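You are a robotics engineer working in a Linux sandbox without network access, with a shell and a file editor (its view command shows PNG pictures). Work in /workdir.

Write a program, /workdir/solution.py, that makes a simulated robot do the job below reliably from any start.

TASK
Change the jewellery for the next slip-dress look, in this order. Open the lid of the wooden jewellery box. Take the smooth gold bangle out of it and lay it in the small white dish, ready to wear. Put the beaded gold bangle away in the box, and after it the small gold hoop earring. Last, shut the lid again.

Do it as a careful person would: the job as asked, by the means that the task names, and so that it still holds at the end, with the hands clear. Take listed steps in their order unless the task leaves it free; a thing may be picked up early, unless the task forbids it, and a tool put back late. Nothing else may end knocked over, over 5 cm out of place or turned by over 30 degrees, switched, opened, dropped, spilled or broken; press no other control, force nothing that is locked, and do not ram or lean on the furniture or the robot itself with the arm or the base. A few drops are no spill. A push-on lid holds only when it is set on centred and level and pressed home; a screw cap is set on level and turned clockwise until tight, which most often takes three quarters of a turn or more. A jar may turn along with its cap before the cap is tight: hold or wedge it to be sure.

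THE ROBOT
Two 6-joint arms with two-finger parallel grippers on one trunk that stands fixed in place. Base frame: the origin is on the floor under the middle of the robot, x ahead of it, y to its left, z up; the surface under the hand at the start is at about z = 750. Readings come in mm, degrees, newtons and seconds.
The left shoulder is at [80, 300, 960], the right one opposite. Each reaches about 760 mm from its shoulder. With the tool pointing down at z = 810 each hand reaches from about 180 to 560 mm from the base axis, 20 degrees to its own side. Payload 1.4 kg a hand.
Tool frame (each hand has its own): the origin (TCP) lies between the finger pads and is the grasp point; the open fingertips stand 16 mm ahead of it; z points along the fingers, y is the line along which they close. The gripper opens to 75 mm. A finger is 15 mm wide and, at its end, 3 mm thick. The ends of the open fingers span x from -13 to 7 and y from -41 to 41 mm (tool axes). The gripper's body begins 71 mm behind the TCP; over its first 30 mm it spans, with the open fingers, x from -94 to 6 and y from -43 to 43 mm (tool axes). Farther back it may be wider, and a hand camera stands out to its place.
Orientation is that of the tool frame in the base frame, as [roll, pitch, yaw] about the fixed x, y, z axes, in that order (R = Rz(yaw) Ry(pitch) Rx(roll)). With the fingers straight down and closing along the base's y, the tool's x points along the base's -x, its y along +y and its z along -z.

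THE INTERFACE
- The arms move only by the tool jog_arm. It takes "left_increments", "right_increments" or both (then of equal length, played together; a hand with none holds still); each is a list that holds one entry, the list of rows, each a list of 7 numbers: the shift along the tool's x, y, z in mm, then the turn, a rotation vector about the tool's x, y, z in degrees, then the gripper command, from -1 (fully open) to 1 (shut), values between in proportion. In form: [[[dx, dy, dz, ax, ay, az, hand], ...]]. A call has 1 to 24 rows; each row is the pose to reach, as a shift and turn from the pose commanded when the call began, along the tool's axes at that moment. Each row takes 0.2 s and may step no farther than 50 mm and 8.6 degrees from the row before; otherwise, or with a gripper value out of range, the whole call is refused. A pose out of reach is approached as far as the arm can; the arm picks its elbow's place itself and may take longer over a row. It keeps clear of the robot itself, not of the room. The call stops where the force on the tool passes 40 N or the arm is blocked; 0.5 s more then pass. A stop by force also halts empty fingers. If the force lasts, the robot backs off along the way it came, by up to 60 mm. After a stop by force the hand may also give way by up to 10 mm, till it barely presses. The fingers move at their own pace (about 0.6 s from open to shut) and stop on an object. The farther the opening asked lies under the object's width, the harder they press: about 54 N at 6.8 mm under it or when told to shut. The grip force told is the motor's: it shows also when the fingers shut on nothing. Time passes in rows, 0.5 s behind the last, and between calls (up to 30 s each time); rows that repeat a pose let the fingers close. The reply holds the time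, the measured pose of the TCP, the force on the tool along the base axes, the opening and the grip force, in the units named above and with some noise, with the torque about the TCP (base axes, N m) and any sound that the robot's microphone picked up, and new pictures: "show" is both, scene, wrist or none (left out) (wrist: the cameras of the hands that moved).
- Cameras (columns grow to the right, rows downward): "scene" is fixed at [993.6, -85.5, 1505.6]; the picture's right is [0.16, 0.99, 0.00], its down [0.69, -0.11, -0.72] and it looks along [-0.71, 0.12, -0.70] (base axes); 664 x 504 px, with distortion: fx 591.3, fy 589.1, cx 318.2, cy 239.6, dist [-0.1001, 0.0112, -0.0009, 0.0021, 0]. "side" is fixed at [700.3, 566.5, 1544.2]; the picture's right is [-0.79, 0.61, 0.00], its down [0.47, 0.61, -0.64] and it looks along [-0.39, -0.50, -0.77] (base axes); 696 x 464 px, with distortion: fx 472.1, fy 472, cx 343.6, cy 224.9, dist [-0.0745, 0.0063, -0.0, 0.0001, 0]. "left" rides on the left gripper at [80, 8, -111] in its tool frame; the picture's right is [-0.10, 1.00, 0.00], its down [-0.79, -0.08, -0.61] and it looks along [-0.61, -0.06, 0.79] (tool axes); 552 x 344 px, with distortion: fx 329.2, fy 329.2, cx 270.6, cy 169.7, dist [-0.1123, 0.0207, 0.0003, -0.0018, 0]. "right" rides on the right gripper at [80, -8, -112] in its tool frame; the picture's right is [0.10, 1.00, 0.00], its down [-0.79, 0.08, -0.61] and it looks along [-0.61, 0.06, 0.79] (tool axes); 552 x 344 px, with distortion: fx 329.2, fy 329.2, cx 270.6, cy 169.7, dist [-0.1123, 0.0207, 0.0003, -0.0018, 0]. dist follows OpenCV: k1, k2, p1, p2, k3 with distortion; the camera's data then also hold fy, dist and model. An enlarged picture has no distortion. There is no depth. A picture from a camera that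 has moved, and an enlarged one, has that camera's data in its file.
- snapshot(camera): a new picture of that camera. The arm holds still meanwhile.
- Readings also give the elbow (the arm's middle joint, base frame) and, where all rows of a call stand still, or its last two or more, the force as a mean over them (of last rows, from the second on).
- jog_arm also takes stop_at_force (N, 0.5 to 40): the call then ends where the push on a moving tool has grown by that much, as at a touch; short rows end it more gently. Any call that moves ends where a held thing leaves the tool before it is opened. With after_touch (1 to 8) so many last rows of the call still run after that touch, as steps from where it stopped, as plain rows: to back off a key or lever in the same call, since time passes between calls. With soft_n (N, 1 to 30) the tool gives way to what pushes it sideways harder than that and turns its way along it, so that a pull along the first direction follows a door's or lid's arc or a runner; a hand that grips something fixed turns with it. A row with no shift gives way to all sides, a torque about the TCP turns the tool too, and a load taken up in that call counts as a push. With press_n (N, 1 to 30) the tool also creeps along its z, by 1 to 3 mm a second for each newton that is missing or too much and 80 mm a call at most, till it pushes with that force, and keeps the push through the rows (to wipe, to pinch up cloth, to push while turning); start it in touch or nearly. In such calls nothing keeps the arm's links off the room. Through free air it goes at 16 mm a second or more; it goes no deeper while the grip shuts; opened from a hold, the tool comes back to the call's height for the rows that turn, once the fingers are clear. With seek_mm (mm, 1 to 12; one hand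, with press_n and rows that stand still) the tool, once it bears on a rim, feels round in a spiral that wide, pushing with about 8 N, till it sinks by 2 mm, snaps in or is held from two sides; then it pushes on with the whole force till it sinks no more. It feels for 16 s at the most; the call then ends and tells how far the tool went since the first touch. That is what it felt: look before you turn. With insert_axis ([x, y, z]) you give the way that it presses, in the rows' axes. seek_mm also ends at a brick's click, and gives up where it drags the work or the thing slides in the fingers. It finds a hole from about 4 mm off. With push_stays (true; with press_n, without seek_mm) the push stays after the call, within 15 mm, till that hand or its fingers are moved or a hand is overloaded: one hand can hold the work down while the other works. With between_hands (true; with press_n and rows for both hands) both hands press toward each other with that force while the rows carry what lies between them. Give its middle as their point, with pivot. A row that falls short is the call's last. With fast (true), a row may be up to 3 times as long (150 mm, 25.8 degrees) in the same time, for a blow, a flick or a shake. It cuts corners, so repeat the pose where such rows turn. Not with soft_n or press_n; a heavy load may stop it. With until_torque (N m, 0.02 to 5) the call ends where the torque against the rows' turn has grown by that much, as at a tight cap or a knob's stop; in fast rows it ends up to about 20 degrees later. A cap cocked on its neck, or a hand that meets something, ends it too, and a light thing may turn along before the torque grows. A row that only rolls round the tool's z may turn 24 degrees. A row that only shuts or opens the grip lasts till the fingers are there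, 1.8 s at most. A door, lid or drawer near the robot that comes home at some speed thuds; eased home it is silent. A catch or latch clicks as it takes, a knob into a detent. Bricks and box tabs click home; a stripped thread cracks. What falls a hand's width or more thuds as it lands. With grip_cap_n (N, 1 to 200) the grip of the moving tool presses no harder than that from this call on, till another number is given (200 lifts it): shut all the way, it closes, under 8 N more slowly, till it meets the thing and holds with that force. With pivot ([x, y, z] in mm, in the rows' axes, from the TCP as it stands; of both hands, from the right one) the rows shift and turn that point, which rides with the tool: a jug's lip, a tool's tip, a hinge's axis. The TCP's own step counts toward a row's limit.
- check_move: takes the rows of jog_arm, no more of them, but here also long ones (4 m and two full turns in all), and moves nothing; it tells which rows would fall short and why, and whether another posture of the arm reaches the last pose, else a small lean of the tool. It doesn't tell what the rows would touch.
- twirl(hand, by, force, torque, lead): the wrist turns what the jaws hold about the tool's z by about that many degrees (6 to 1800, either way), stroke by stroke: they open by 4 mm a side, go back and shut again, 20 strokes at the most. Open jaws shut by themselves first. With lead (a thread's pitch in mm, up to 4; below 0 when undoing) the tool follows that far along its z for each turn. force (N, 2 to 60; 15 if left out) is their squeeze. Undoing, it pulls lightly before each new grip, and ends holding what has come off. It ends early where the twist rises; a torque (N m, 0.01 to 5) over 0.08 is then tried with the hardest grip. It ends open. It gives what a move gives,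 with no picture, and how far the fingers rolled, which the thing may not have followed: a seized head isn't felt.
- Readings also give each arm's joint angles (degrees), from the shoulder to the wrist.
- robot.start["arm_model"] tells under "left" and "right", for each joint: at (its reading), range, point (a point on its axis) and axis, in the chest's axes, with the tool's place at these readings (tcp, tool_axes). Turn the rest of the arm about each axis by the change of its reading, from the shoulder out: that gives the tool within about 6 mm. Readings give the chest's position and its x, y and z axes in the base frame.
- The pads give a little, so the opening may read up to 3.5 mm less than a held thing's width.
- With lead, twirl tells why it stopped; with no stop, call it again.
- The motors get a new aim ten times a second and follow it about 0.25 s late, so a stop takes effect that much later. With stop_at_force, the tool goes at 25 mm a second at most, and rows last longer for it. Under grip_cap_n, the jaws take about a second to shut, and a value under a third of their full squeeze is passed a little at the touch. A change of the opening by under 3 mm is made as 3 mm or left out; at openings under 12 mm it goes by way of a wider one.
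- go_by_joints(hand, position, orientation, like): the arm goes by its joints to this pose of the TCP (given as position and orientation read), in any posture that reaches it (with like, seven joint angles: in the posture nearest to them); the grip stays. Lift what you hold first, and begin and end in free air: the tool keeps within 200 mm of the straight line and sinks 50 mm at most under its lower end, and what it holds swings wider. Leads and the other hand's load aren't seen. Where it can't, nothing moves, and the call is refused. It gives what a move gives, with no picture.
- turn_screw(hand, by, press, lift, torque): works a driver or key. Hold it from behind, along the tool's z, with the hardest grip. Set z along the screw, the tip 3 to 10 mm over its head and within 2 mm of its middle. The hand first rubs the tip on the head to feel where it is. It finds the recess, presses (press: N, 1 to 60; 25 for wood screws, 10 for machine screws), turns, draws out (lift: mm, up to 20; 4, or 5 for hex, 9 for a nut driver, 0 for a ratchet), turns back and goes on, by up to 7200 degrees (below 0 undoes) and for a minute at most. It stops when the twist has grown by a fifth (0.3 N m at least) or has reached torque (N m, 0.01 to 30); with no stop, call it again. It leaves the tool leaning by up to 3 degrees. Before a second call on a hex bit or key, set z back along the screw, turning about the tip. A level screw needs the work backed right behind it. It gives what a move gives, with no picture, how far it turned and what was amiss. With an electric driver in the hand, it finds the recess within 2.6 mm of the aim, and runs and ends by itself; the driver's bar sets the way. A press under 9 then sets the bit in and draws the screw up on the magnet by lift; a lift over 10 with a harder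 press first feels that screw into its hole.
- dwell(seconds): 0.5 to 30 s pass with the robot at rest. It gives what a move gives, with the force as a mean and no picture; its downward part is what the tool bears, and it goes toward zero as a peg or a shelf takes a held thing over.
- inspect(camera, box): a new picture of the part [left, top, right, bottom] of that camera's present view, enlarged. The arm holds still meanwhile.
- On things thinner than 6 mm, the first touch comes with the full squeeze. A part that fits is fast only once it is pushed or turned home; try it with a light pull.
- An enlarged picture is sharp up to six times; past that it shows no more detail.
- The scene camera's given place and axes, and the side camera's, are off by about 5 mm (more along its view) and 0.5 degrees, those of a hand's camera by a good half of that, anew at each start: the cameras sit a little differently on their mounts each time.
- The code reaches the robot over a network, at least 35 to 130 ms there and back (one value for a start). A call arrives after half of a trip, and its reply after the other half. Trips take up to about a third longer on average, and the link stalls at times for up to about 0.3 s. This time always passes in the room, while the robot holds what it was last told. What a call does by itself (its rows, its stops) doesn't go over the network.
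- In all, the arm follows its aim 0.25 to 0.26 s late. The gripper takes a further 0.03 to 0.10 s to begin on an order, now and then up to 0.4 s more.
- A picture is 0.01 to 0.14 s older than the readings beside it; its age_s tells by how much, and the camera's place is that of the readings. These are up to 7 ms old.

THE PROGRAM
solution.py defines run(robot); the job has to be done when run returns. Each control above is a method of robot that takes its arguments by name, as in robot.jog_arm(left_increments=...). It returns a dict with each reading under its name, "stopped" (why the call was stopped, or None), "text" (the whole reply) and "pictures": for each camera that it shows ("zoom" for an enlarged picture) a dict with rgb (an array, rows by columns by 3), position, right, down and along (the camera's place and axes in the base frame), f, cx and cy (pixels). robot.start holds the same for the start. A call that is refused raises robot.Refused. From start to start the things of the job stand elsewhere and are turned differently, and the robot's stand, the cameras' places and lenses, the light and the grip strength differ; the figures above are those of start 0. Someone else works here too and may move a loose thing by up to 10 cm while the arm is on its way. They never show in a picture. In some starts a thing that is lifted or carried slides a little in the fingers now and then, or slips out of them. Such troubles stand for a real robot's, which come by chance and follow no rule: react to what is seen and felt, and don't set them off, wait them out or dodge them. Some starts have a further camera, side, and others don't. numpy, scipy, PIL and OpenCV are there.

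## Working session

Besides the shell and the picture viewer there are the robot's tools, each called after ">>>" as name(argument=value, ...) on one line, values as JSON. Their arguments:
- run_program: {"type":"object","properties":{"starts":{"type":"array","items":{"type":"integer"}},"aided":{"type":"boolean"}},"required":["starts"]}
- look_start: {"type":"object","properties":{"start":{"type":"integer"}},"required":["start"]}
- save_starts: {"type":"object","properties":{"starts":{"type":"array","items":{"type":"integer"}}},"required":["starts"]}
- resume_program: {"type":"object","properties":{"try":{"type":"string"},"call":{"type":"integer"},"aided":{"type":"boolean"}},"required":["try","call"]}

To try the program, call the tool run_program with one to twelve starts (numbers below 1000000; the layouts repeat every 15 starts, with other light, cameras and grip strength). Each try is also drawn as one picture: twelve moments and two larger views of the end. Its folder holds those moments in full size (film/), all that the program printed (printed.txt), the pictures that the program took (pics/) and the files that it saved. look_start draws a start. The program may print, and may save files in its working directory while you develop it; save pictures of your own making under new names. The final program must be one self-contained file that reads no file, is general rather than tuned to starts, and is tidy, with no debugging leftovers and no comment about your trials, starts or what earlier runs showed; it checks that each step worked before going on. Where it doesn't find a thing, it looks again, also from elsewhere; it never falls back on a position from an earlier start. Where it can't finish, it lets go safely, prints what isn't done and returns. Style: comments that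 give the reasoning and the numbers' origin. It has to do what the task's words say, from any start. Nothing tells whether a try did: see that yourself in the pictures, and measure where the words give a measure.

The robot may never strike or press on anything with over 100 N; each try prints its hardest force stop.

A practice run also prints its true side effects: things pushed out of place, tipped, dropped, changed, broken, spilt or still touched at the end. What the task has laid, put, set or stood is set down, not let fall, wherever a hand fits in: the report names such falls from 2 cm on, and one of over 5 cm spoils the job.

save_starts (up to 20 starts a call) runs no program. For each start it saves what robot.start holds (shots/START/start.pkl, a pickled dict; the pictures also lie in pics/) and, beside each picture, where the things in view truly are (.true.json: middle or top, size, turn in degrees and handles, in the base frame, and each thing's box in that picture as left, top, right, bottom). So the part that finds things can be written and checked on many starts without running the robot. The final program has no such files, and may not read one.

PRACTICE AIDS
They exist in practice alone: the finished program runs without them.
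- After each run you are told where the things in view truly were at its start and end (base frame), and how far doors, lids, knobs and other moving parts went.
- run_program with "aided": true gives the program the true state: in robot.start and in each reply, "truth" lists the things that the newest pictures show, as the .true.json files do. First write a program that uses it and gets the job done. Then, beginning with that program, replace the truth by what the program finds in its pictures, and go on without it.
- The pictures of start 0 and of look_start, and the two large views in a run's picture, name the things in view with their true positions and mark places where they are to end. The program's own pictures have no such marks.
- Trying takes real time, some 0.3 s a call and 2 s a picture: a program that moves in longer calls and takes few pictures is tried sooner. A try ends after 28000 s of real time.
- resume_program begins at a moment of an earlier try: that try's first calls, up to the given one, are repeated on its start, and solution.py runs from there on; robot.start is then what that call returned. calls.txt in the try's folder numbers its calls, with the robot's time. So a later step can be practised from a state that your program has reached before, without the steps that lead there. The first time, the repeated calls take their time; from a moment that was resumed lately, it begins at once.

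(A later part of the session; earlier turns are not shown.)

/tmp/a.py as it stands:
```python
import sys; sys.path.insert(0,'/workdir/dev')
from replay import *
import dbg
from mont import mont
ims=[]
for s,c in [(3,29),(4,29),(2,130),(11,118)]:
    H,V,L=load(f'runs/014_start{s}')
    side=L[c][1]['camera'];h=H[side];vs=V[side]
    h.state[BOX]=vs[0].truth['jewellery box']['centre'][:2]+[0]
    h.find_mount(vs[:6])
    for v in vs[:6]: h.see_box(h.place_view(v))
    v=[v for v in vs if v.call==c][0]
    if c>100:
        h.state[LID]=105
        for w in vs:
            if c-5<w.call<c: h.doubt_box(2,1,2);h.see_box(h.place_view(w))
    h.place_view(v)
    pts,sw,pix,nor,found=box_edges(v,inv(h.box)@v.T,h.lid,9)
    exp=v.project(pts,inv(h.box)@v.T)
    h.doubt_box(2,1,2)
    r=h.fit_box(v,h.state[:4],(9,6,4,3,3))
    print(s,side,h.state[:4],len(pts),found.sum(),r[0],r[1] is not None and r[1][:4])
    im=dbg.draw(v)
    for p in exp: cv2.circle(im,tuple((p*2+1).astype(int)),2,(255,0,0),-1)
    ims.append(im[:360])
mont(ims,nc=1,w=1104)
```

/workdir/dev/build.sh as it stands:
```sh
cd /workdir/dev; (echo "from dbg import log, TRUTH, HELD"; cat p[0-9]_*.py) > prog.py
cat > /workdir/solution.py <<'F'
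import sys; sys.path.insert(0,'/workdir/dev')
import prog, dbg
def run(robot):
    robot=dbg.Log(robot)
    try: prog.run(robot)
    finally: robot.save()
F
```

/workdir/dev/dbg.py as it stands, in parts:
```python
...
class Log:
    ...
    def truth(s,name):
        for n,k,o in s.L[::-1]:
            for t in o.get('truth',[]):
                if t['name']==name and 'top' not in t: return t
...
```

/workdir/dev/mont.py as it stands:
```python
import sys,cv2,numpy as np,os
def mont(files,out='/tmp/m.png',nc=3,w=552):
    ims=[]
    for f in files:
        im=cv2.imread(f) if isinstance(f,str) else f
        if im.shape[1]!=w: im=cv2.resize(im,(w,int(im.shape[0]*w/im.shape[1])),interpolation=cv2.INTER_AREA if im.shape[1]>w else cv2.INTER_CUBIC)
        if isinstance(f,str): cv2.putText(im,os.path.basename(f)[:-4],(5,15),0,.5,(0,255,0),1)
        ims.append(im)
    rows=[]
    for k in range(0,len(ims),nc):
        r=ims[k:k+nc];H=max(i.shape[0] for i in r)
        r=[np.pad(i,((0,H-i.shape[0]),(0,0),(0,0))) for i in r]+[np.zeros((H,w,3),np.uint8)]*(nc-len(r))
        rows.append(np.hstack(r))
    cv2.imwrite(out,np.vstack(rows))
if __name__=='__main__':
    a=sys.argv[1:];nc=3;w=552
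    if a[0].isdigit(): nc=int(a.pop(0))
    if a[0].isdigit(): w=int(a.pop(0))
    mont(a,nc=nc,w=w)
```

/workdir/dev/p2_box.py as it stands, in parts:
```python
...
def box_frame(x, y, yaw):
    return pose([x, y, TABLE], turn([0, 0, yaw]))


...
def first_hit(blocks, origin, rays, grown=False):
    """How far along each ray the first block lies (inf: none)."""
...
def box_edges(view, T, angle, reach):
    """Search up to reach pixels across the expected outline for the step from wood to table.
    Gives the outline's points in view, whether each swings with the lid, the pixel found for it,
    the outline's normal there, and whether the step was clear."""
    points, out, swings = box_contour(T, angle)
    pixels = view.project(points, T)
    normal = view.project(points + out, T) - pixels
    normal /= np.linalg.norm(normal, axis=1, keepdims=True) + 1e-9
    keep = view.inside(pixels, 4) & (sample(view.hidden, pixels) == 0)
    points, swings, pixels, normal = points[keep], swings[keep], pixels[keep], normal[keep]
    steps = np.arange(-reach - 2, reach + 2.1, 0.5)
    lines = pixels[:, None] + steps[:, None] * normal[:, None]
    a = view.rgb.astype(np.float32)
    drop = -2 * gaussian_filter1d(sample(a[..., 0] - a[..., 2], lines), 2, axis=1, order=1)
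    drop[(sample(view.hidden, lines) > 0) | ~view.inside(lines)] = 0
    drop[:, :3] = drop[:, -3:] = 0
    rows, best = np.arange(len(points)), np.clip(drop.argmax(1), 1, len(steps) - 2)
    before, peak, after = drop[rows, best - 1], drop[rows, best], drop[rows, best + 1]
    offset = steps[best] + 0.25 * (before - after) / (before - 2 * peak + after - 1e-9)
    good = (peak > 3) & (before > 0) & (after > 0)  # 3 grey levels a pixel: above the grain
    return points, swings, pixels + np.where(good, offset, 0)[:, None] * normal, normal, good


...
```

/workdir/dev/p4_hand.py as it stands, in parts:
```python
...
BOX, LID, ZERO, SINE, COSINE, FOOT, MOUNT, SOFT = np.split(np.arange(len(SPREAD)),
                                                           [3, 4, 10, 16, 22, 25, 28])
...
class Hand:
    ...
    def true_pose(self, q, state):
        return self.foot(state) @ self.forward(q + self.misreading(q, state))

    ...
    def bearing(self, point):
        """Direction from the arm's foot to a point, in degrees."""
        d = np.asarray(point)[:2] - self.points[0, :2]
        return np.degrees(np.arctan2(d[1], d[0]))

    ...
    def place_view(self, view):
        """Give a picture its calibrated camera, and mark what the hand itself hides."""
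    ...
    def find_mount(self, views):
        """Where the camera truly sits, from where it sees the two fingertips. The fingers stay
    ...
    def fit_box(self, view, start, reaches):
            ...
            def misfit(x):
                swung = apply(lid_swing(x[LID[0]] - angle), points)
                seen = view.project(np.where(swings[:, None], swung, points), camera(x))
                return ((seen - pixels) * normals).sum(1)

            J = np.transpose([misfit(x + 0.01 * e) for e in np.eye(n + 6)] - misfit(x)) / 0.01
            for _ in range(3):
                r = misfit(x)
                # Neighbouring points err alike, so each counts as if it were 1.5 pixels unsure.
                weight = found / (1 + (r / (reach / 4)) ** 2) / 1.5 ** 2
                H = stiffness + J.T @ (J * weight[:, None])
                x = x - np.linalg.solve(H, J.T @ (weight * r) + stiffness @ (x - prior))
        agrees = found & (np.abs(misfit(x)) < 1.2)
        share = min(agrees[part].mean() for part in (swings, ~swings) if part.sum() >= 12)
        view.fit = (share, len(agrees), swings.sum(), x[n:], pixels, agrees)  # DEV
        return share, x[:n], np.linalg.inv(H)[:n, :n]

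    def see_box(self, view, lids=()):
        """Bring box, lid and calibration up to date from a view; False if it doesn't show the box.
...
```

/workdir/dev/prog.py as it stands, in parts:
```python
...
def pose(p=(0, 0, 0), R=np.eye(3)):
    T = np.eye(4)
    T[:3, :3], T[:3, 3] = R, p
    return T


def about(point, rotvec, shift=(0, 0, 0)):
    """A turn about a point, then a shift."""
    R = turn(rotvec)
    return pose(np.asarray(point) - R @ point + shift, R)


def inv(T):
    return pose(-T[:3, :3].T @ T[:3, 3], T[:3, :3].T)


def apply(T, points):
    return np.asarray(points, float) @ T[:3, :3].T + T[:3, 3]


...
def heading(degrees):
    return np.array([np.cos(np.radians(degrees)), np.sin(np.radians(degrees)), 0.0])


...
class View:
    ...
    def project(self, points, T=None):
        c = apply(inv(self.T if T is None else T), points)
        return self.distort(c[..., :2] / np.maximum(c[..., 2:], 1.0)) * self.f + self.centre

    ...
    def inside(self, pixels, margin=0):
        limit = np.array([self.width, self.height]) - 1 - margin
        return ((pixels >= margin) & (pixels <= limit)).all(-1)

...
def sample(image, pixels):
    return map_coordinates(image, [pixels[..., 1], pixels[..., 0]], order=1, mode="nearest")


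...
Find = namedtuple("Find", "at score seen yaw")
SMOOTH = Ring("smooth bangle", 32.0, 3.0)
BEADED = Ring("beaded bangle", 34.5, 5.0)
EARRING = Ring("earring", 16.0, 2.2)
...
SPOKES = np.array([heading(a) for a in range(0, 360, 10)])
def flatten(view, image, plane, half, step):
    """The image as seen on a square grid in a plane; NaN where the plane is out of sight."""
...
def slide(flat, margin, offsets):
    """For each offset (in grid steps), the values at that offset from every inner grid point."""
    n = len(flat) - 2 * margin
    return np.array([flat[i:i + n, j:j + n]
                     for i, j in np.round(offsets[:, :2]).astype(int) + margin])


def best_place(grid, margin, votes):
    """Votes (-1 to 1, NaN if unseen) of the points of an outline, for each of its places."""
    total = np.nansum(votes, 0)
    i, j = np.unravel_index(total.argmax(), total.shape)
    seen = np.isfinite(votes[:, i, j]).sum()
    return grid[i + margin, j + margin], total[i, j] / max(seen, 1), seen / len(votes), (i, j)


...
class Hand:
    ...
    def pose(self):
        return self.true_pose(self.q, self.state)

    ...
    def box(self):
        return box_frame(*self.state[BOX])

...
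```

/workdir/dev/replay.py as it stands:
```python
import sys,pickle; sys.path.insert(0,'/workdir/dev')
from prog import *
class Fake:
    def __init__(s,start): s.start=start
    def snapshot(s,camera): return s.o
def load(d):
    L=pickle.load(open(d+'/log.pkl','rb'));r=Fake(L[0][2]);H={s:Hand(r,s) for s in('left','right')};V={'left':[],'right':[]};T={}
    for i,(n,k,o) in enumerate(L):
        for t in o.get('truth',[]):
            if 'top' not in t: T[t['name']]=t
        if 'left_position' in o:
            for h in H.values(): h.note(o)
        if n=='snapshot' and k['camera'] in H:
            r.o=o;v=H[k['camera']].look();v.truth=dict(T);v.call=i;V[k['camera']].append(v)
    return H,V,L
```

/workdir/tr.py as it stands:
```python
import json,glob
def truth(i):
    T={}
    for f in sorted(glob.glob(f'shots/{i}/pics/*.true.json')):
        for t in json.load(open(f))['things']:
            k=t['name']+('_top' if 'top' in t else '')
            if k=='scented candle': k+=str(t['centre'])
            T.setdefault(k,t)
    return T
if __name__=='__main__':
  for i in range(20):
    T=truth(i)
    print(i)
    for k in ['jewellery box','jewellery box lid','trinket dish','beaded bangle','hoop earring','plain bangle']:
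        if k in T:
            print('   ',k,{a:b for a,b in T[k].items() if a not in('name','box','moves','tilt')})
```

View /tmp/m.png

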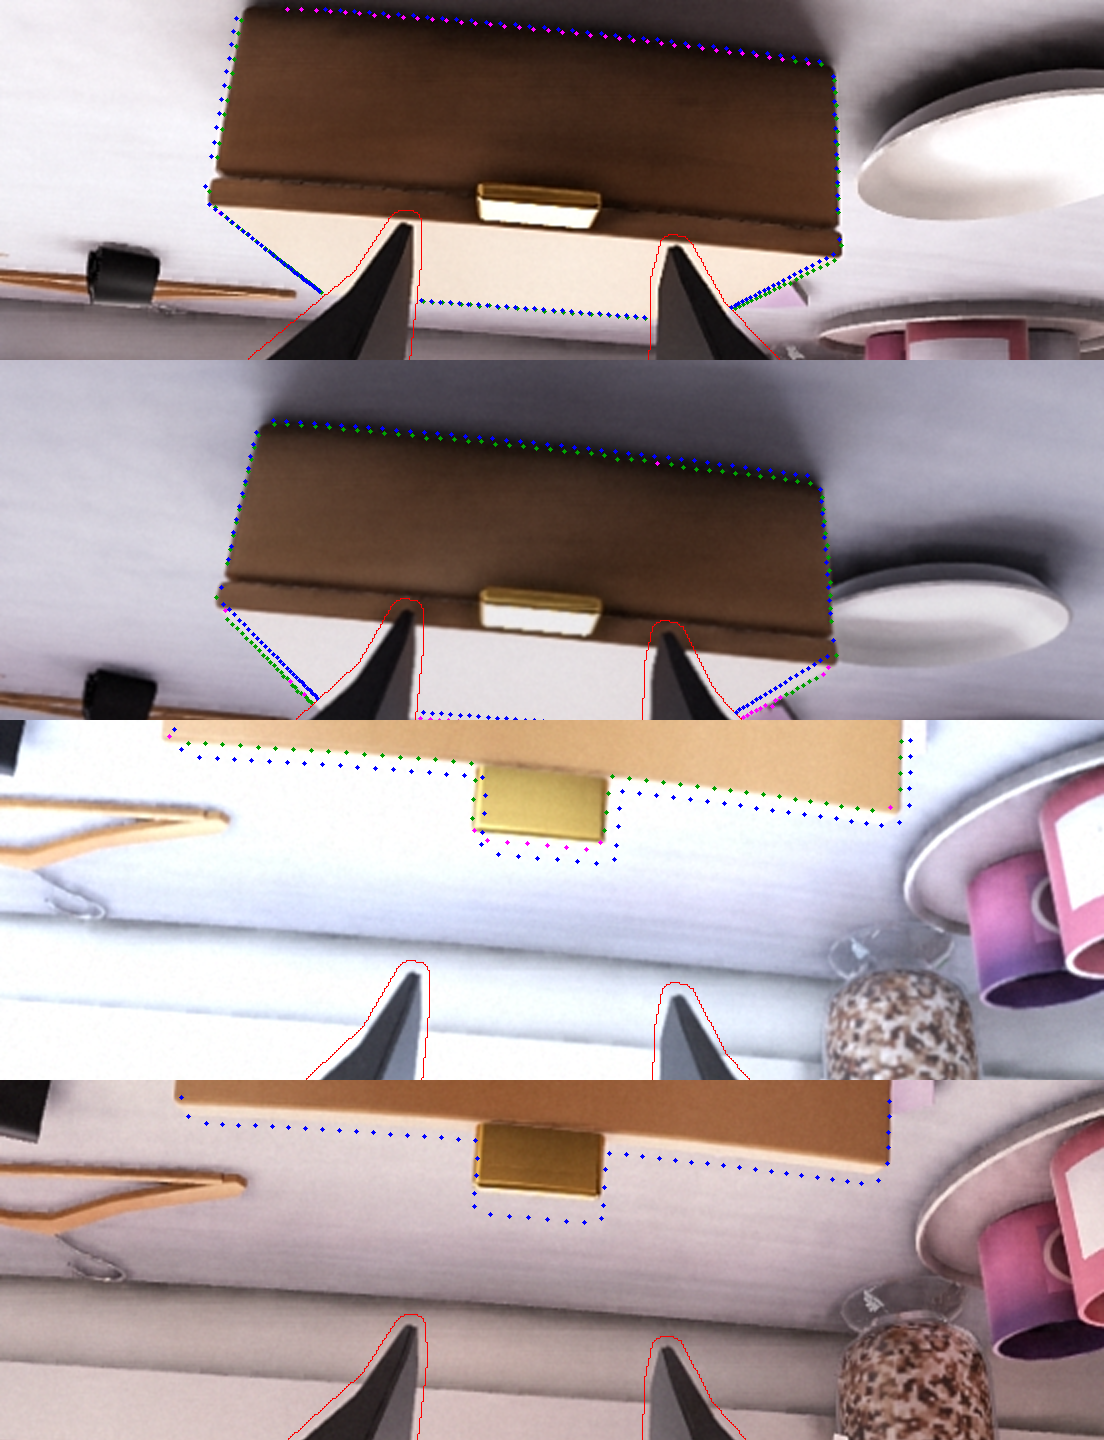

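```bash
cd /workdir; python - <<'F'
import re
p='dev/p2_box.py';s=open(p).read()
s=s.replace('''    """Search up to reach pixels across the expected outline for the step from wood to table.
    Gives the outline's points in view, whether each swings with the lid, the pixel found for it,
    the outline's normal there, and whether the step was clear."""''','''    """Search up to reach steps across the expected outline for the change from wood to table; a
    step is a pixel, or a millimetre where that is more. Gives the outline's points in view,
    whether each swings with the lid, the pixel found for it, the step across the outline there,
    and whether the change was clear."""''')
s=s.replace('''    normal /= np.linalg.norm(normal, axis=1, keepdims=True) + 1e-9
    keep''','''    normal /= np.minimum(np.linalg.norm(normal, axis=1, keepdims=True), 1) + 1e-9
    keep''')
s=s.replace("# 3 grey levels a pixel","# 3 grey levels a step")
open(p,'w').write(s)
p='dev/p4_hand.py';s=open(p).read()
s=s.replace("return ((seen - pixels) * normals).sum(1)","return ((seen - pixels) * normals).sum(1) / (normals ** 2).sum(1)")
s=s.replace("so each counts as if it were 1.5 pixels unsure.","so each counts as if it were 1.5 steps unsure.")
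open(p,'w').write(s)
F
sh dev/build.sh; python /tmp/a.py
cat > dev/ds.py <<'F'
import sys; sys.path.insert(0,'/workdir/dev')
from replay import *
import dbg,glob,os
def views(d):
    """calibrated hand views of a run, with the truth carried into the arm's frame"""
    c=d+'/ds.pkl'
    if os.path.exists(c): return pickle.load(open(c,'rb'))
    H,V,L=load(d);out=[]
    for side,h in H.items():
        vs=V[side]
        if len(vs)<6: continue
        b=vs[0].truth['jewellery box'];h.state[BOX]=b['centre'][:2]+[0]
        h.find_mount(vs[:6])
        for v in vs[:6]: h.see_box(h.place_view(v))
        a=h.bearing(h.state[:2])-h.bearing(b['centre']);M=about(h.points[0],[0,0,a])
        for v in vs:
            t=v.truth;b=t['jewellery box'];h.state[BOX]=np.r_[apply(M,b['centre'])[:2],b['yaw']+a];h.state[LID]=t['jewellery box lid']['now']
            h.place_view(v);v.box=h.state[:4].copy();v.side=side;v.run=d;v.tool=h.true_pose(v.q,h.state)
            v.at={k:apply(M,t[k]['centre']) for k in('plain bangle','beaded bangle','hoop earring','trinket dish') if k in t}
            out.append(v)
    pickle.dump(out,open(c,'wb'));return out
F
cat > /tmp/b.py <<'F'
import sys; sys.path.insert(0,'/workdir/dev')
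from ds import *
for d in sorted(glob.glob('runs/01[34]_*')): print(d,len(views(d)))
F
python /tmp/b.py
```

```text
3 right [480.6  -7.1   0.2   0. ] 135 135 0.7903225806451613 [482.5  -6.3  -0.1   0.3]
4 right [476.7 -57.7   0.1   0. ] 134 108 0.6086956521739131 [476.2 -56.9  -0.3   0.6]
2 right [ 425.9 -105.2    1.   104.8] 55 54 0.8703703703703703 [ 426.5 -105.6    0.7  105.1]
11 right [427.8  -6.4  -0.2 105.5] 56 53 0.8703703703703703 [426.8  -5.7  -0.1 104.6]
runs/013_start0 30
runs/014_start1 34
runs/014_start11 37
runs/014_start2 38
runs/014_start3 21
runs/014_start4 21
runs/014_start7 39
```

```bash
cd /workdir; cat > /tmp/c.py <<'F'
import sys; sys.path.insert(0,'/workdir/dev')
from ds import *
import prog
from mont import mont
RN={'plain bangle':SMOOTH,'beaded bangle':BEADED,'hoop earring':EARRING}
def mr(view, ring, plane, half, step, mode):
    a = view.rgb.astype(np.float32)
    ray = apply(inv(plane), view.T[:3, 3])
    wide = np.hypot(1, SPOKES @ ray / ray[2])[:, None].clip(1, 2.5)
    blur = max(step, 1.5 * np.linalg.norm(ray) / view.f[0], 1.5)
    side = (ring.wire + blur) * wide
    margin = int((ring.radius + side.max()) / step) + 1
    grid, flat = flatten(view, a[..., 1] - a[..., 2], plane, (margin + half // step) * step, step)
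    k=0.45 if mode<2 else .6
    inner, first, mid, second, outer = (slide(flat, margin, SPOKES * (ring.radius + d) / step) for d in
                                   (-side, -k * ring.wire * wide, 0*wide, k * ring.wire * wide, side))
    w=np.minimum(first, second) if mode==0 else (first+mid+second)/3
    ridge = w - np.maximum(inner, outer)
    votes = np.maximum(ridge / (np.abs(ridge) + 8), -0.3)
    at, score, seen, (i, j) = best_place(grid, margin, votes)
    return Find(at, score, seen, 0)
res=[];ims=[]
for d in sorted(glob.glob('runs/01[34]_*')):
    for v in views(d):
        if len(v.load): continue
        for n,r in RN.items():
            if n not in v.at: continue
            p=v.at[n]
            if n=='plain bangle' and v.box[3]<50 and p[1]<30: continue
            if v.box[3]<50 and v.call>100 and n!='plain bangle': continue
            if np.linalg.norm(p-v.T[:3,3])>360 or not v.inside(v.project(p),10): continue
            fs=[mr(v,r,pose(p),10,.6,m) for m in (0,1,2)]
            if fs[0].seen<.5: continue
            res.append((d[5:],v.call,n,[f.score for f in fs],[np.linalg.norm(f.at-p) for f in fs],fs[0].seen))
            if fs[0].score<.42:
                u,w=v.project(p).astype(int);im=cv2.getRectSubPix(v.rgb[...,::-1].copy(),(130,130),(float(u),float(w)));im=cv2.resize(im,(260,260),interpolation=cv2.INTER_CUBIC)
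                cv2.putText(im,'%s %d %.2f %.2f %.2f'%(d[9:],v.call,*[f.score for f in fs]),(2,12),0,.42,(0,0,255),1);ims.append(im)
for n in RN:
    S=np.array([r[3] for r in res if r[2]==n]);E=np.array([r[4] for r in res if r[2]==n])
    np.set_printoptions(precision=2)
    print(n,len(S),np.percentile(S,[0,10,50],axis=0).T.tolist().__repr__()[:0],np.percentile(S,[0,10,50],axis=0).T.round(2).tolist(),np.percentile(E,[50,90],axis=0).T.round(1).tolist())
mont(ims[:24],nc=6,w=260)
F
python /tmp/c.py
```

```text
plain bangle 32  [[-0.06, -0.03, 0.27], [-0.01, 0.04, 0.42], [-0.02, 0.03, 0.41]] [[6.8, 13.0], [7.0, 13.0], [7.1, 13.0]]
beaded bangle 34  [[-0.11, -0.08, 0.38], [-0.06, -0.02, 0.54], [-0.07, -0.05, 0.51]] [[7.9, 11.9], [8.6, 12.2], [8.3, 11.8]]
hoop earring 27  [[-0.06, 0.02, 0.56], [-0.03, 0.13, 0.61], [-0.04, 0.12, 0.6]] [[8.6, 12.0], [9.2, 12.4], [9.2, 12.6]]
```

View /tmp/m.png

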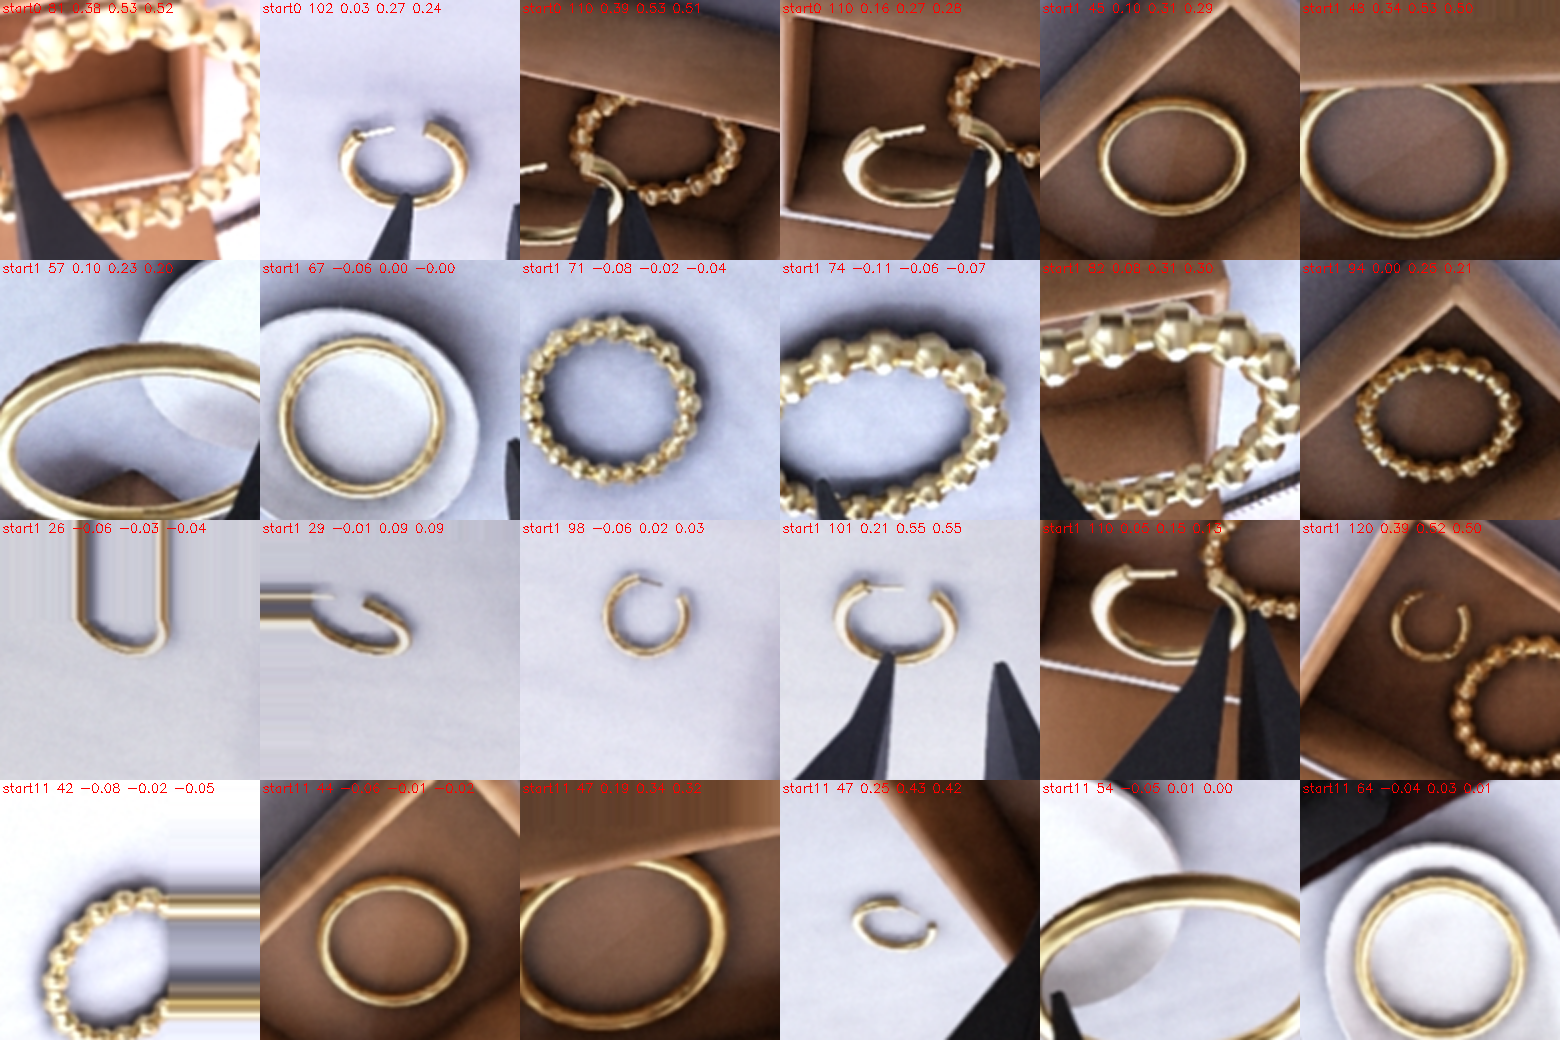

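```bash
cd /workdir; rm runs/*/ds.pkl; python - <<'F'
p='dev/ds.py';s=open(p).read()
s=s.replace("a=h.bearing(h.state[:2])-h.bearing(b['centre']);M=about(h.points[0],[0,0,a])","a=h.state[2]-b['yaw'];M=h.box@inv(box_frame(*b['centre'][:2],b['yaw']))")
s=s.replace("v=H","v=H")
s=s.replace("h.place_view(v);v.box","v.held=v.opening<16;h.place_view(v);v.box")
open(p,'w').write(s)
F
cat > /tmp/c2.py <<'F'
exec(open('/tmp/c.py').read().split('res=[]')[0])
def beads(view,ring,at):
    ang=np.arange(0,360,2.);out=[]
    P=np.array([heading(a) for a in ang])
    a=cv2.GaussianBlur(view.rgb.astype(np.float32),(0,0),.7)
    prof=[]
    for r in (29,30.5,32,33.5,35,36.5,38):
        px=view.project(at+P*r);ok=view.inside(px)&(sample(view.hidden,px)==0)&(first_hit(view.blocks,view.T[:3,3],at+P*r-view.T[:3,3],grown=True)>1)
        x=sample(np.log(a.mean(-1)+20),px);x=x-gaussian_filter1d(x,5,mode='wrap');prof.append(x*ok)
    F=(np.abs(np.fft.rfft(prof,axis=1))**2).sum(0)
    return F
res=[];ims=[];spec={}
for d in sorted(glob.glob('runs/01[34]_*')):
    for v in views(d):
        if v.held: continue
        for n,r in RN.items():
            if n not in v.at: continue
            p=v.at[n]
            if v.box[3]<50 and np.linalg.norm(p[:2]-v.box[:2])<70: continue
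            if np.linalg.norm(p-v.T[:3,3])>360 or not v.inside(v.project(p),10): continue
            fs=[mr(v,r,pose(p),24,.8,m) for m in (0,1,2)]
            if fs[1].seen<.5: continue
            res.append((d[5:],v.call,n,[f.score for f in fs],[np.linalg.norm(f.at-p) for f in fs],fs[0].seen))
            if r is not EARRING and fs[1].seen>.7: spec.setdefault(n,[]).append((d[9:],v.call,beads(v,r,fs[1].at)))
            if fs[1].score<.5:
                u,w=v.project(p).astype(int);im=cv2.getRectSubPix(v.rgb[...,::-1].copy(),(130,130),(float(u),float(w)));im=cv2.resize(im,(260,260),interpolation=cv2.INTER_CUBIC)
                cv2.putText(im,'%s %d %.2f %.2f %.2f'%(d[9:],v.call,*[f.score for f in fs]),(2,12),0,.42,(0,0,255),1);ims.append(im)
for n in RN:
    S=np.array([r[3] for r in res if r[2]==n]);E=np.array([r[4] for r in res if r[2]==n])
    print(n,len(S),np.percentile(S,[0,10,50],axis=0).T.round(2).tolist(),np.percentile(E,[50,90],axis=0).T.round(1).tolist())
mont(ims[:18],nc=6,w=260)
for n in spec:
    print(n,[(int(F[10:40].argmax()+10),round(float(F[19:22].sum()/F[12:32].sum()),2),round(float(np.sqrt(F[19:22].sum())/180),2)) for a,b,F in spec[n]])
F
python /tmp/c2.py
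```

```text
plain bangle 24 [[0.2, 0.23, 0.5], [0.32, 0.37, 0.7], [0.28, 0.36, 0.66]] [[2.9, 10.4], [3.2, 9.9], [3.2, 9.9]]
beaded bangle 26 [[0.12, 0.22, 0.59], [0.26, 0.37, 0.73], [0.24, 0.35, 0.71]] [[4.2, 7.6], [4.1, 6.8], [4.2, 6.8]]
hoop earring 26 [[0.48, 0.55, 0.61], [0.55, 0.61, 0.68], [0.53, 0.59, 0.67]] [[1.6, 3.3], [1.8, 3.3], [1.8, 3.3]]
plain bangle [(14, 0.1, 0.03), (11, 0.13, 0.03), (19, 0.24, 0.02), (13, 0.1, 0.02), (11, 0.16, 0.02), (22, 0.22, 0.02), (18, 0.19, 0.02), (15, 0.23, 0.02), (22, 0.09, 0.01), (10, 0.13, 0.02), (11, 0.11, 0.01), (12, 0.24, 0.02), (15, 0.11, 0.02), (15, 0.16, 0.02), (12, 0.11, 0.01), (12, 0.14, 0.01), (12, 0.09, 0.02), (18, 0.31, 0.15), (18, 0.27, 0.12), (18, 0.29, 0.14), (17, 0.3, 0.13)]
beaded bangle [(18, 0.23, 0.1), (17, 0.36, 0.15), (18, 0.21, 0.14), (18, 0.19, 0.16), (18, 0.24, 0.14), (19, 0.32, 0.18), (18, 0.26, 0.16), (18, 0.27, 0.18), (18, 0.27, 0.13), (19, 0.25, 0.14), (18, 0.21, 0.13), (18, 0.14, 0.14), (18, 0.24, 0.11), (17, 0.26, 0.11), (18, 0.16, 0.12), (18, 0.16, 0.11), (18, 0.26, 0.13), (19, 0.36, 0.2), (18, 0.28, 0.13), (19, 0.36, 0.18), (18, 0.3, 0.15), (19, 0.41, 0.15), (19, 0.44, 0.16), (19, 0.43, 0.16)]
```

View /tmp/m.png

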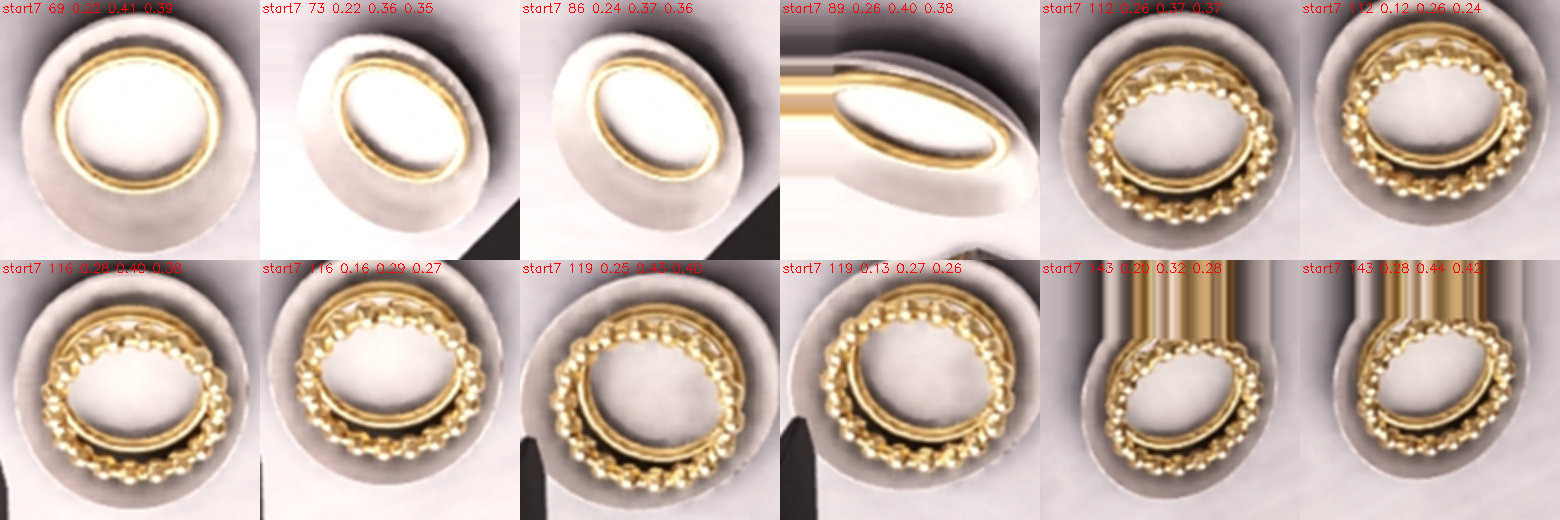

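```bash
cd /workdir; cat > /tmp/d.py <<'F'
exec(open('/tmp/c.py').read().split('res=[]')[0])
v=[v for v in views('runs/014_start7') if v.call==69][0]
p=v.at['plain bangle'];print(p,v.T[:3,3])
for dz in (-10,-5,0,5,10,15,20):
    print(dz,mr(v,SMOOTH,pose(p+UP*dz),24,.8,1)[:3])
f=mr(v,SMOOTH,pose(p),24,.8,1)
a=v.rgb.astype(np.float32)
ims=[]
for im in (a[...,1]-a[...,2],a[...,0]-a[...,2],a.mean(-1)):
    g,fl=flatten(v,im,pose(f.at),50,.25);x=np.clip(np.nan_to_num(fl)*(2 if len(ims)<2 else 1),0,255).astype(np.uint8);x=cv2.cvtColor(x,cv2.COLOR_GRAY2BGR)
    for r in (29,35):cv2.circle(x,(200,200),r*4,(0,0,255),1)
    ims.append(x)
mont(ims,nc=3,w=401)
F
python /tmp/d.py; grep "cal " runs/014_start7/log.txt | cut -c1-260
```

```text
[506.8 135.5 759. ] [396.  191.6 998.9]
-10 (array([509.2, 137.1, 749. ]), 0.7748201688130697, 1.0)
-5 (array([506.8, 137.9, 754. ]), 0.678551197052002, 1.0)
0 (array([504.4, 139.5, 759. ]), 0.4136010805765788, 1.0)
5 (array([505.2, 141.1, 764. ]), 0.27137372228834367, 1.0)
10 (array([503.6, 141.9, 769. ]), 0.22251033782958984, 1.0)
15 (array([492.4, 145.1, 774. ]), 0.21956055694156223, 1.0)
20 (array([490. , 143.5, 779. ]), 0.21708526876237658, 1.0)
[13] cal left 6 [ 0.4 -0.7  1.3] [468.4 -72.9  -1.2   0.   -0.   -0.3  -1.2   2.4  -3.   -0.7  -0.4  -0.3  -0.4   0.2  -0.3  -0.1   0.1   0.   -0.3   0.   -0.1   0.3  -0.4   0.3  -0.2  -0.1   0.1   0.1  -0.1] [(0.8823529411764706, 145, 68), (0.925, 174, 120), 
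[26] cal right 6 [ 0.  -1.5 -4.5] [486.  -58.1   0.7   0.   -0.   -1.   -1.8  -0.6  -0.6  -3.4  -0.1  -0.    0.   -0.1  -0.1   0.    0.1  -0.1  -0.2   0.1   0.1  -0.1  -0.7  -0.3  -0.2   0.    0.1  -0.   -0. ] [(0.88, 145, 75), (0.9313725490196079, 142, 102), 
```

View /tmp/m.png

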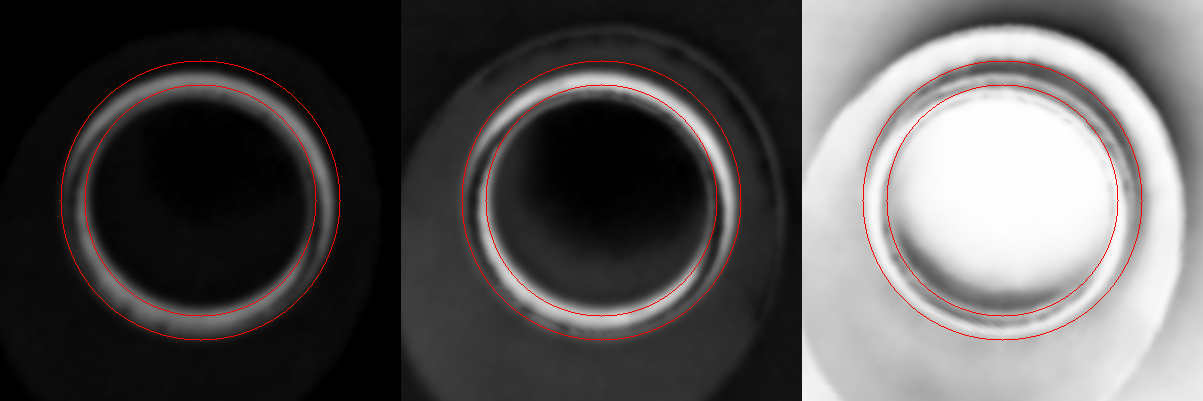

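```bash
cd /workdir; cat > /tmp/e.py <<'F'
import pickle,glob
for d in sorted(glob.glob('runs/01[234]_*')):
    try: L=pickle.load(open(d+'/log.pkl','rb'))
    except Exception as e: print(d,'nolog');continue
    S={}
    for n,k,o in L:
        for t in o.get('truth',[]):
            if 'top' not in t and t['name'] in('plain bangle','beaded bangle','hoop earring','trinket dish','jewellery box'): S.setdefault(t['name'],t.get('size'))
    print(d,[S.get(k) for k in('plain bangle','beaded bangle','hoop earring','trinket dish','jewellery box')])
import tr
for i in range(20):
    T=tr.truth(i);print(i,[T.get(k,{}).get('size') for k in('beaded bangle','hoop earring','trinket dish','jewellery box')])
F
PYTHONPATH=. python /tmp/e.py
```

```text
runs/012_start11 [None, [83.0, 83.0, 14.0], [35.0, 38.0, 6.0], [108.0, 92.0, 18.0], [120.0, 170.0, 50.0]]
runs/012_start13 [None, [83.0, 83.0, 14.0], [35.0, 38.0, 6.0], [108.0, 92.0, 18.0], [120.0, 170.0, 50.0]]
runs/012_start14 [None, [83.0, 83.0, 14.0], [35.0, 38.0, 6.0], [108.0, 92.0, 18.0], [120.0, 170.0, 50.0]]
runs/012_start2 [None, [83.0, 83.0, 14.0], [35.0, 38.0, 6.0], [108.0, 92.0, 18.0], [120.0, 170.0, 50.0]]
runs/012_start4 [None, [83.0, 83.0, 14.0], [35.0, 38.0, 6.0], [108.0, 92.0, 18.0], [120.0, 170.0, 50.0]]
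runs/012_start5 [None, [83.0, 83.0, 14.0], [35.0, 38.0, 6.0], [108.0, 92.0, 18.0], [120.0, 170.0, 50.0]]
runs/012_start7 [None, [83.0, 83.0, 14.0], [35.0, 38.0, 6.0], [108.0, 92.0, 18.0], [120.0, 170.0, 50.0]]
runs/012_start8 [None, [83.0, 83.0, 14.0], [35.0, 38.0, 6.0], [108.0, 92.0, 18.0], [120.0, 170.0, 50.0]]
runs/013_start0 [[72.0, 72.0, 8.0], [83.0, 83.0, 14.0], [35.0, 38.0, 6.0], [108.0, 92.0, 18.0], [120.0, 170.0, 50.0]]
runs/014_start1 [[72.0, 72.0, 8.0], [83.0, 83.0, 14.0], [35.0, 38.0, 6.0], [108.0, 92.0, 18.0], [120.0, 170.0, 50.0]]
runs/014_start11 [[72.0, 72.0, 8.0], [83.0, 83.0, 14.0], [35.0, 38.0, 6.0], [108.0, 92.0, 18.0], [120.0, 170.0, 50.0]]
runs/014_start2 [[72.0, 72.0, 8.0], [83.0, 83.0, 14.0], [35.0, 38.0, 6.0], [108.0, 92.0, 18.0], [120.0, 170.0, 50.0]]
runs/014_start3 [None, [83.0, 83.0, 14.0], [35.0, 38.0, 6.0], [108.0, 92.0, 18.0], [120.0, 170.0, 50.0]]
runs/014_start4 [None, [83.0, 83.0, 14.0], [35.0, 38.0, 6.0], [108.0, 92.0, 18.0], [120.0, 170.0, 50.0]]
runs/014_start7 [[72.0, 72.0, 8.0], [83.0, 83.0, 14.0], [35.0, 38.0, 6.0], [108.0, 92.0, 18.0], [120.0, 170.0, 50.0]]
0 [[83.0, 83.0, 14.0], [35.0, 38.0, 6.0], [108.0, 92.0, 18.0], [120.0, 170.0, 50.0]]
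1 [[83.0, 83.0, 14.0], [35.0, 38.0, 6.0], [108.0, 92.0, 18.0], [120.0, 170.0, 50.0]]
2 [[83.0, 83.0, 14.0], [35.0, 38.0, 6.0], [108.0, 92.0, 18.0], [120.0, 170.0, 50.0]]
3 [[83.0, 83.0, 14.0], [35.0, 38.0, 6.0], [108.0, 92.0, 18.0], [120.0, 170.0, 50.0]]
4 [[83.0, 83.0, 14.0], [35.0, 38.0, 6.0], [108.0, 92.0, 18.0], [120.0, 170.0, 50.0]]
5 [[83.0, 83.0, 14.0], [35.0, 38.0, 6.0], [108.0, 92.0, 18.0], [120.0, 170.0, 50.0]]
6 [[83.0, 83.0, 14.0], [35.0, 38.0, 6.0], [108.0, 92.0, 18.0], [120.0, 170.0, 50.0]]
7 [[83.0, 83.0, 14.0], [35.0, 38.0, 6.0], [108.0, 92.0, 18.0], [120.0, 170.0, 50.0]]
8 [[83.0, 83.0, 14.0], [35.0, 38.0, 6.0], [108.0, 92.0, 18.0], [120.0, 170.0, 50.0]]
9 [[83.0, 83.0, 14.0], [35.0, 38.0, 6.0], [108.0, 92.0, 18.0], [120.0, 170.0, 50.0]]
10 [[83.0, 83.0, 14.0], [35.0, 38.0, 6.0], [108.0, 92.0, 18.0], [120.0, 170.0, 50.0]]
11 [[83.0, 83.0, 14.0], [35.0, 38.0, 6.0], [108.0, 92.0, 18.0], [120.0, 170.0, 50.0]]
12 [[83.0, 83.0, 14.0], [35.0, 38.0, 6.0], [108.0, 92.0, 18.0], [120.0, 170.0, 50.0]]
13 [[83.0, 83.0, 14.0], [35.0, 38.0, 6.0], [108.0, 92.0, 18.0], [120.0, 170.0, 50.0]]
14 [[83.0, 83.0, 14.0], [35.0, 38.0, 6.0], [108.0, 92.0, 18.0], [120.0, 170.0, 50.0]]
15 [[83.0, 83.0, 14.0], [35.0, 38.0, 6.0], [108.0, 92.0, 18.0], [120.0, 170.0, 50.0]]
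16 [[83.0, 83.0, 14.0], [35.0, 38.0, 6.0], [108.0, 92.0, 18.0], [120.0, 170.0, 50.0]]
17 [[83.0, 83.0, 14.0], [35.0, 38.0, 6.0], [108.0, 92.0, 18.0], [120.0, 170.0, 50.0]]
18 [[83.0, 83.0, 14.0], [35.0, 38.0, 6.0], [108.0, 92.0, 18.0], [120.0, 170.0, 50.0]]
19 [[83.0, 83.0, 14.0], [35.0, 38.0, 6.0], [108.0, 92.0, 18.0], [120.0, 170.0, 50.0]]
```

```bash
cd /workdir; cat > /tmp/d.py <<'F'
exec(open('/tmp/c.py').read().split('res=[]')[0])
for n,r in RN.items():
  out=[]
  for d in sorted(glob.glob('runs/01[34]_*')):
    for v in views(d):
        if v.held or n not in v.at: continue
        p=v.at[n]
        if v.box[3]<50 and np.linalg.norm(p[:2]-v.box[:2])<70: continue
        if d.endswith('7') and v.call>100: continue
        D=np.linalg.norm(p-v.T[:3,3])
        if D>360 or not v.inside(v.project(p),40): continue
        rs=r.radius+np.arange(-4,3,.5)
        fs=[mr(v,r._replace(radius=x),pose(p),20,.8,1) for x in rs]
        if fs[6].seen<.75: continue
        s=np.array([f.score for f in fs]);w=np.maximum(s-s.max()+.08,0)
        out.append('%s:%d D%d r%.1f %.2f'%(d[14:],v.call,D,(w@rs)/w.sum(),s.max()))
  print(n,' | '.join(out))
F
python /tmp/d.py
```

```text
plain bangle 0:44 D336 r31.0 0.74 | 0:47 D207 r31.3 0.81 | 0:66 D269 r31.2 0.82 | 1:45 D300 r31.0 0.74 | 1:48 D212 r30.7 0.79 | 1:67 D271 r30.8 0.83 | 11:44 D296 r31.2 0.74 | 11:47 D208 r30.8 0.80 | 11:64 D265 r30.8 0.83 | 2:48 D302 r30.9 0.75 | 2:51 D215 r30.9 0.81 | 2:71 D272 r30.7 0.82 | 2:75 D324 r30.3 0.79 | 7:44 D297 r30.9 0.79 | 7:69 D270 r30.4 0.78 | 7:73 D358 r30.2 0.75 | 7:86 D357 r30.3 0.76
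beaded bangle 0:70 D263 r32.8 0.86 | 0:73 D184 r32.9 0.84 | 0:95 D295 r33.2 0.77 | 0:122 D325 r33.0 0.78 | 1:71 D278 r33.2 0.85 | 1:74 D186 r33.4 0.84 | 1:94 D305 r33.2 0.73 | 1:120 D321 r32.9 0.76 | 11:68 D271 r33.4 0.84 | 11:71 D184 r33.8 0.84 | 11:89 D297 r33.1 0.77 | 11:113 D322 r33.0 0.75 | 2:75 D276 r33.1 0.85 | 2:78 D192 r33.9 0.83 | 2:98 D306 r33.1 0.76 | 2:125 D305 r33.3 0.78 | 7:73 D271 r32.8 0.87 | 7:76 D192 r32.8 0.82 | 7:86 D268 r32.8 0.85 | 7:89 D189 r33.2 0.84
hoop earring 0:99 D277 r15.9 0.73 | 0:102 D189 r16.0 0.72 | 0:122 D299 r15.9 0.62 | 0:124 D359 r15.8 0.62 | 1:9 D358 r15.7 0.63 | 1:98 D273 r15.5 0.70 | 1:101 D194 r15.9 0.70 | 1:120 D303 r15.7 0.56 | 11:47 D297 r15.3 0.70 | 11:26 D331 r15.5 0.69 | 11:93 D271 r15.7 0.72 | 11:96 D194 r15.5 0.75 | 11:113 D303 r15.8 0.62 | 2:102 D263 r15.6 0.74 | 2:105 D184 r15.9 0.78 | 2:125 D294 r15.8 0.64 | 2:132 D359 r15.7 0.64 | 2:137 D358 r15.8 0.63 | 2:147 D358 r15.7 0.62
```

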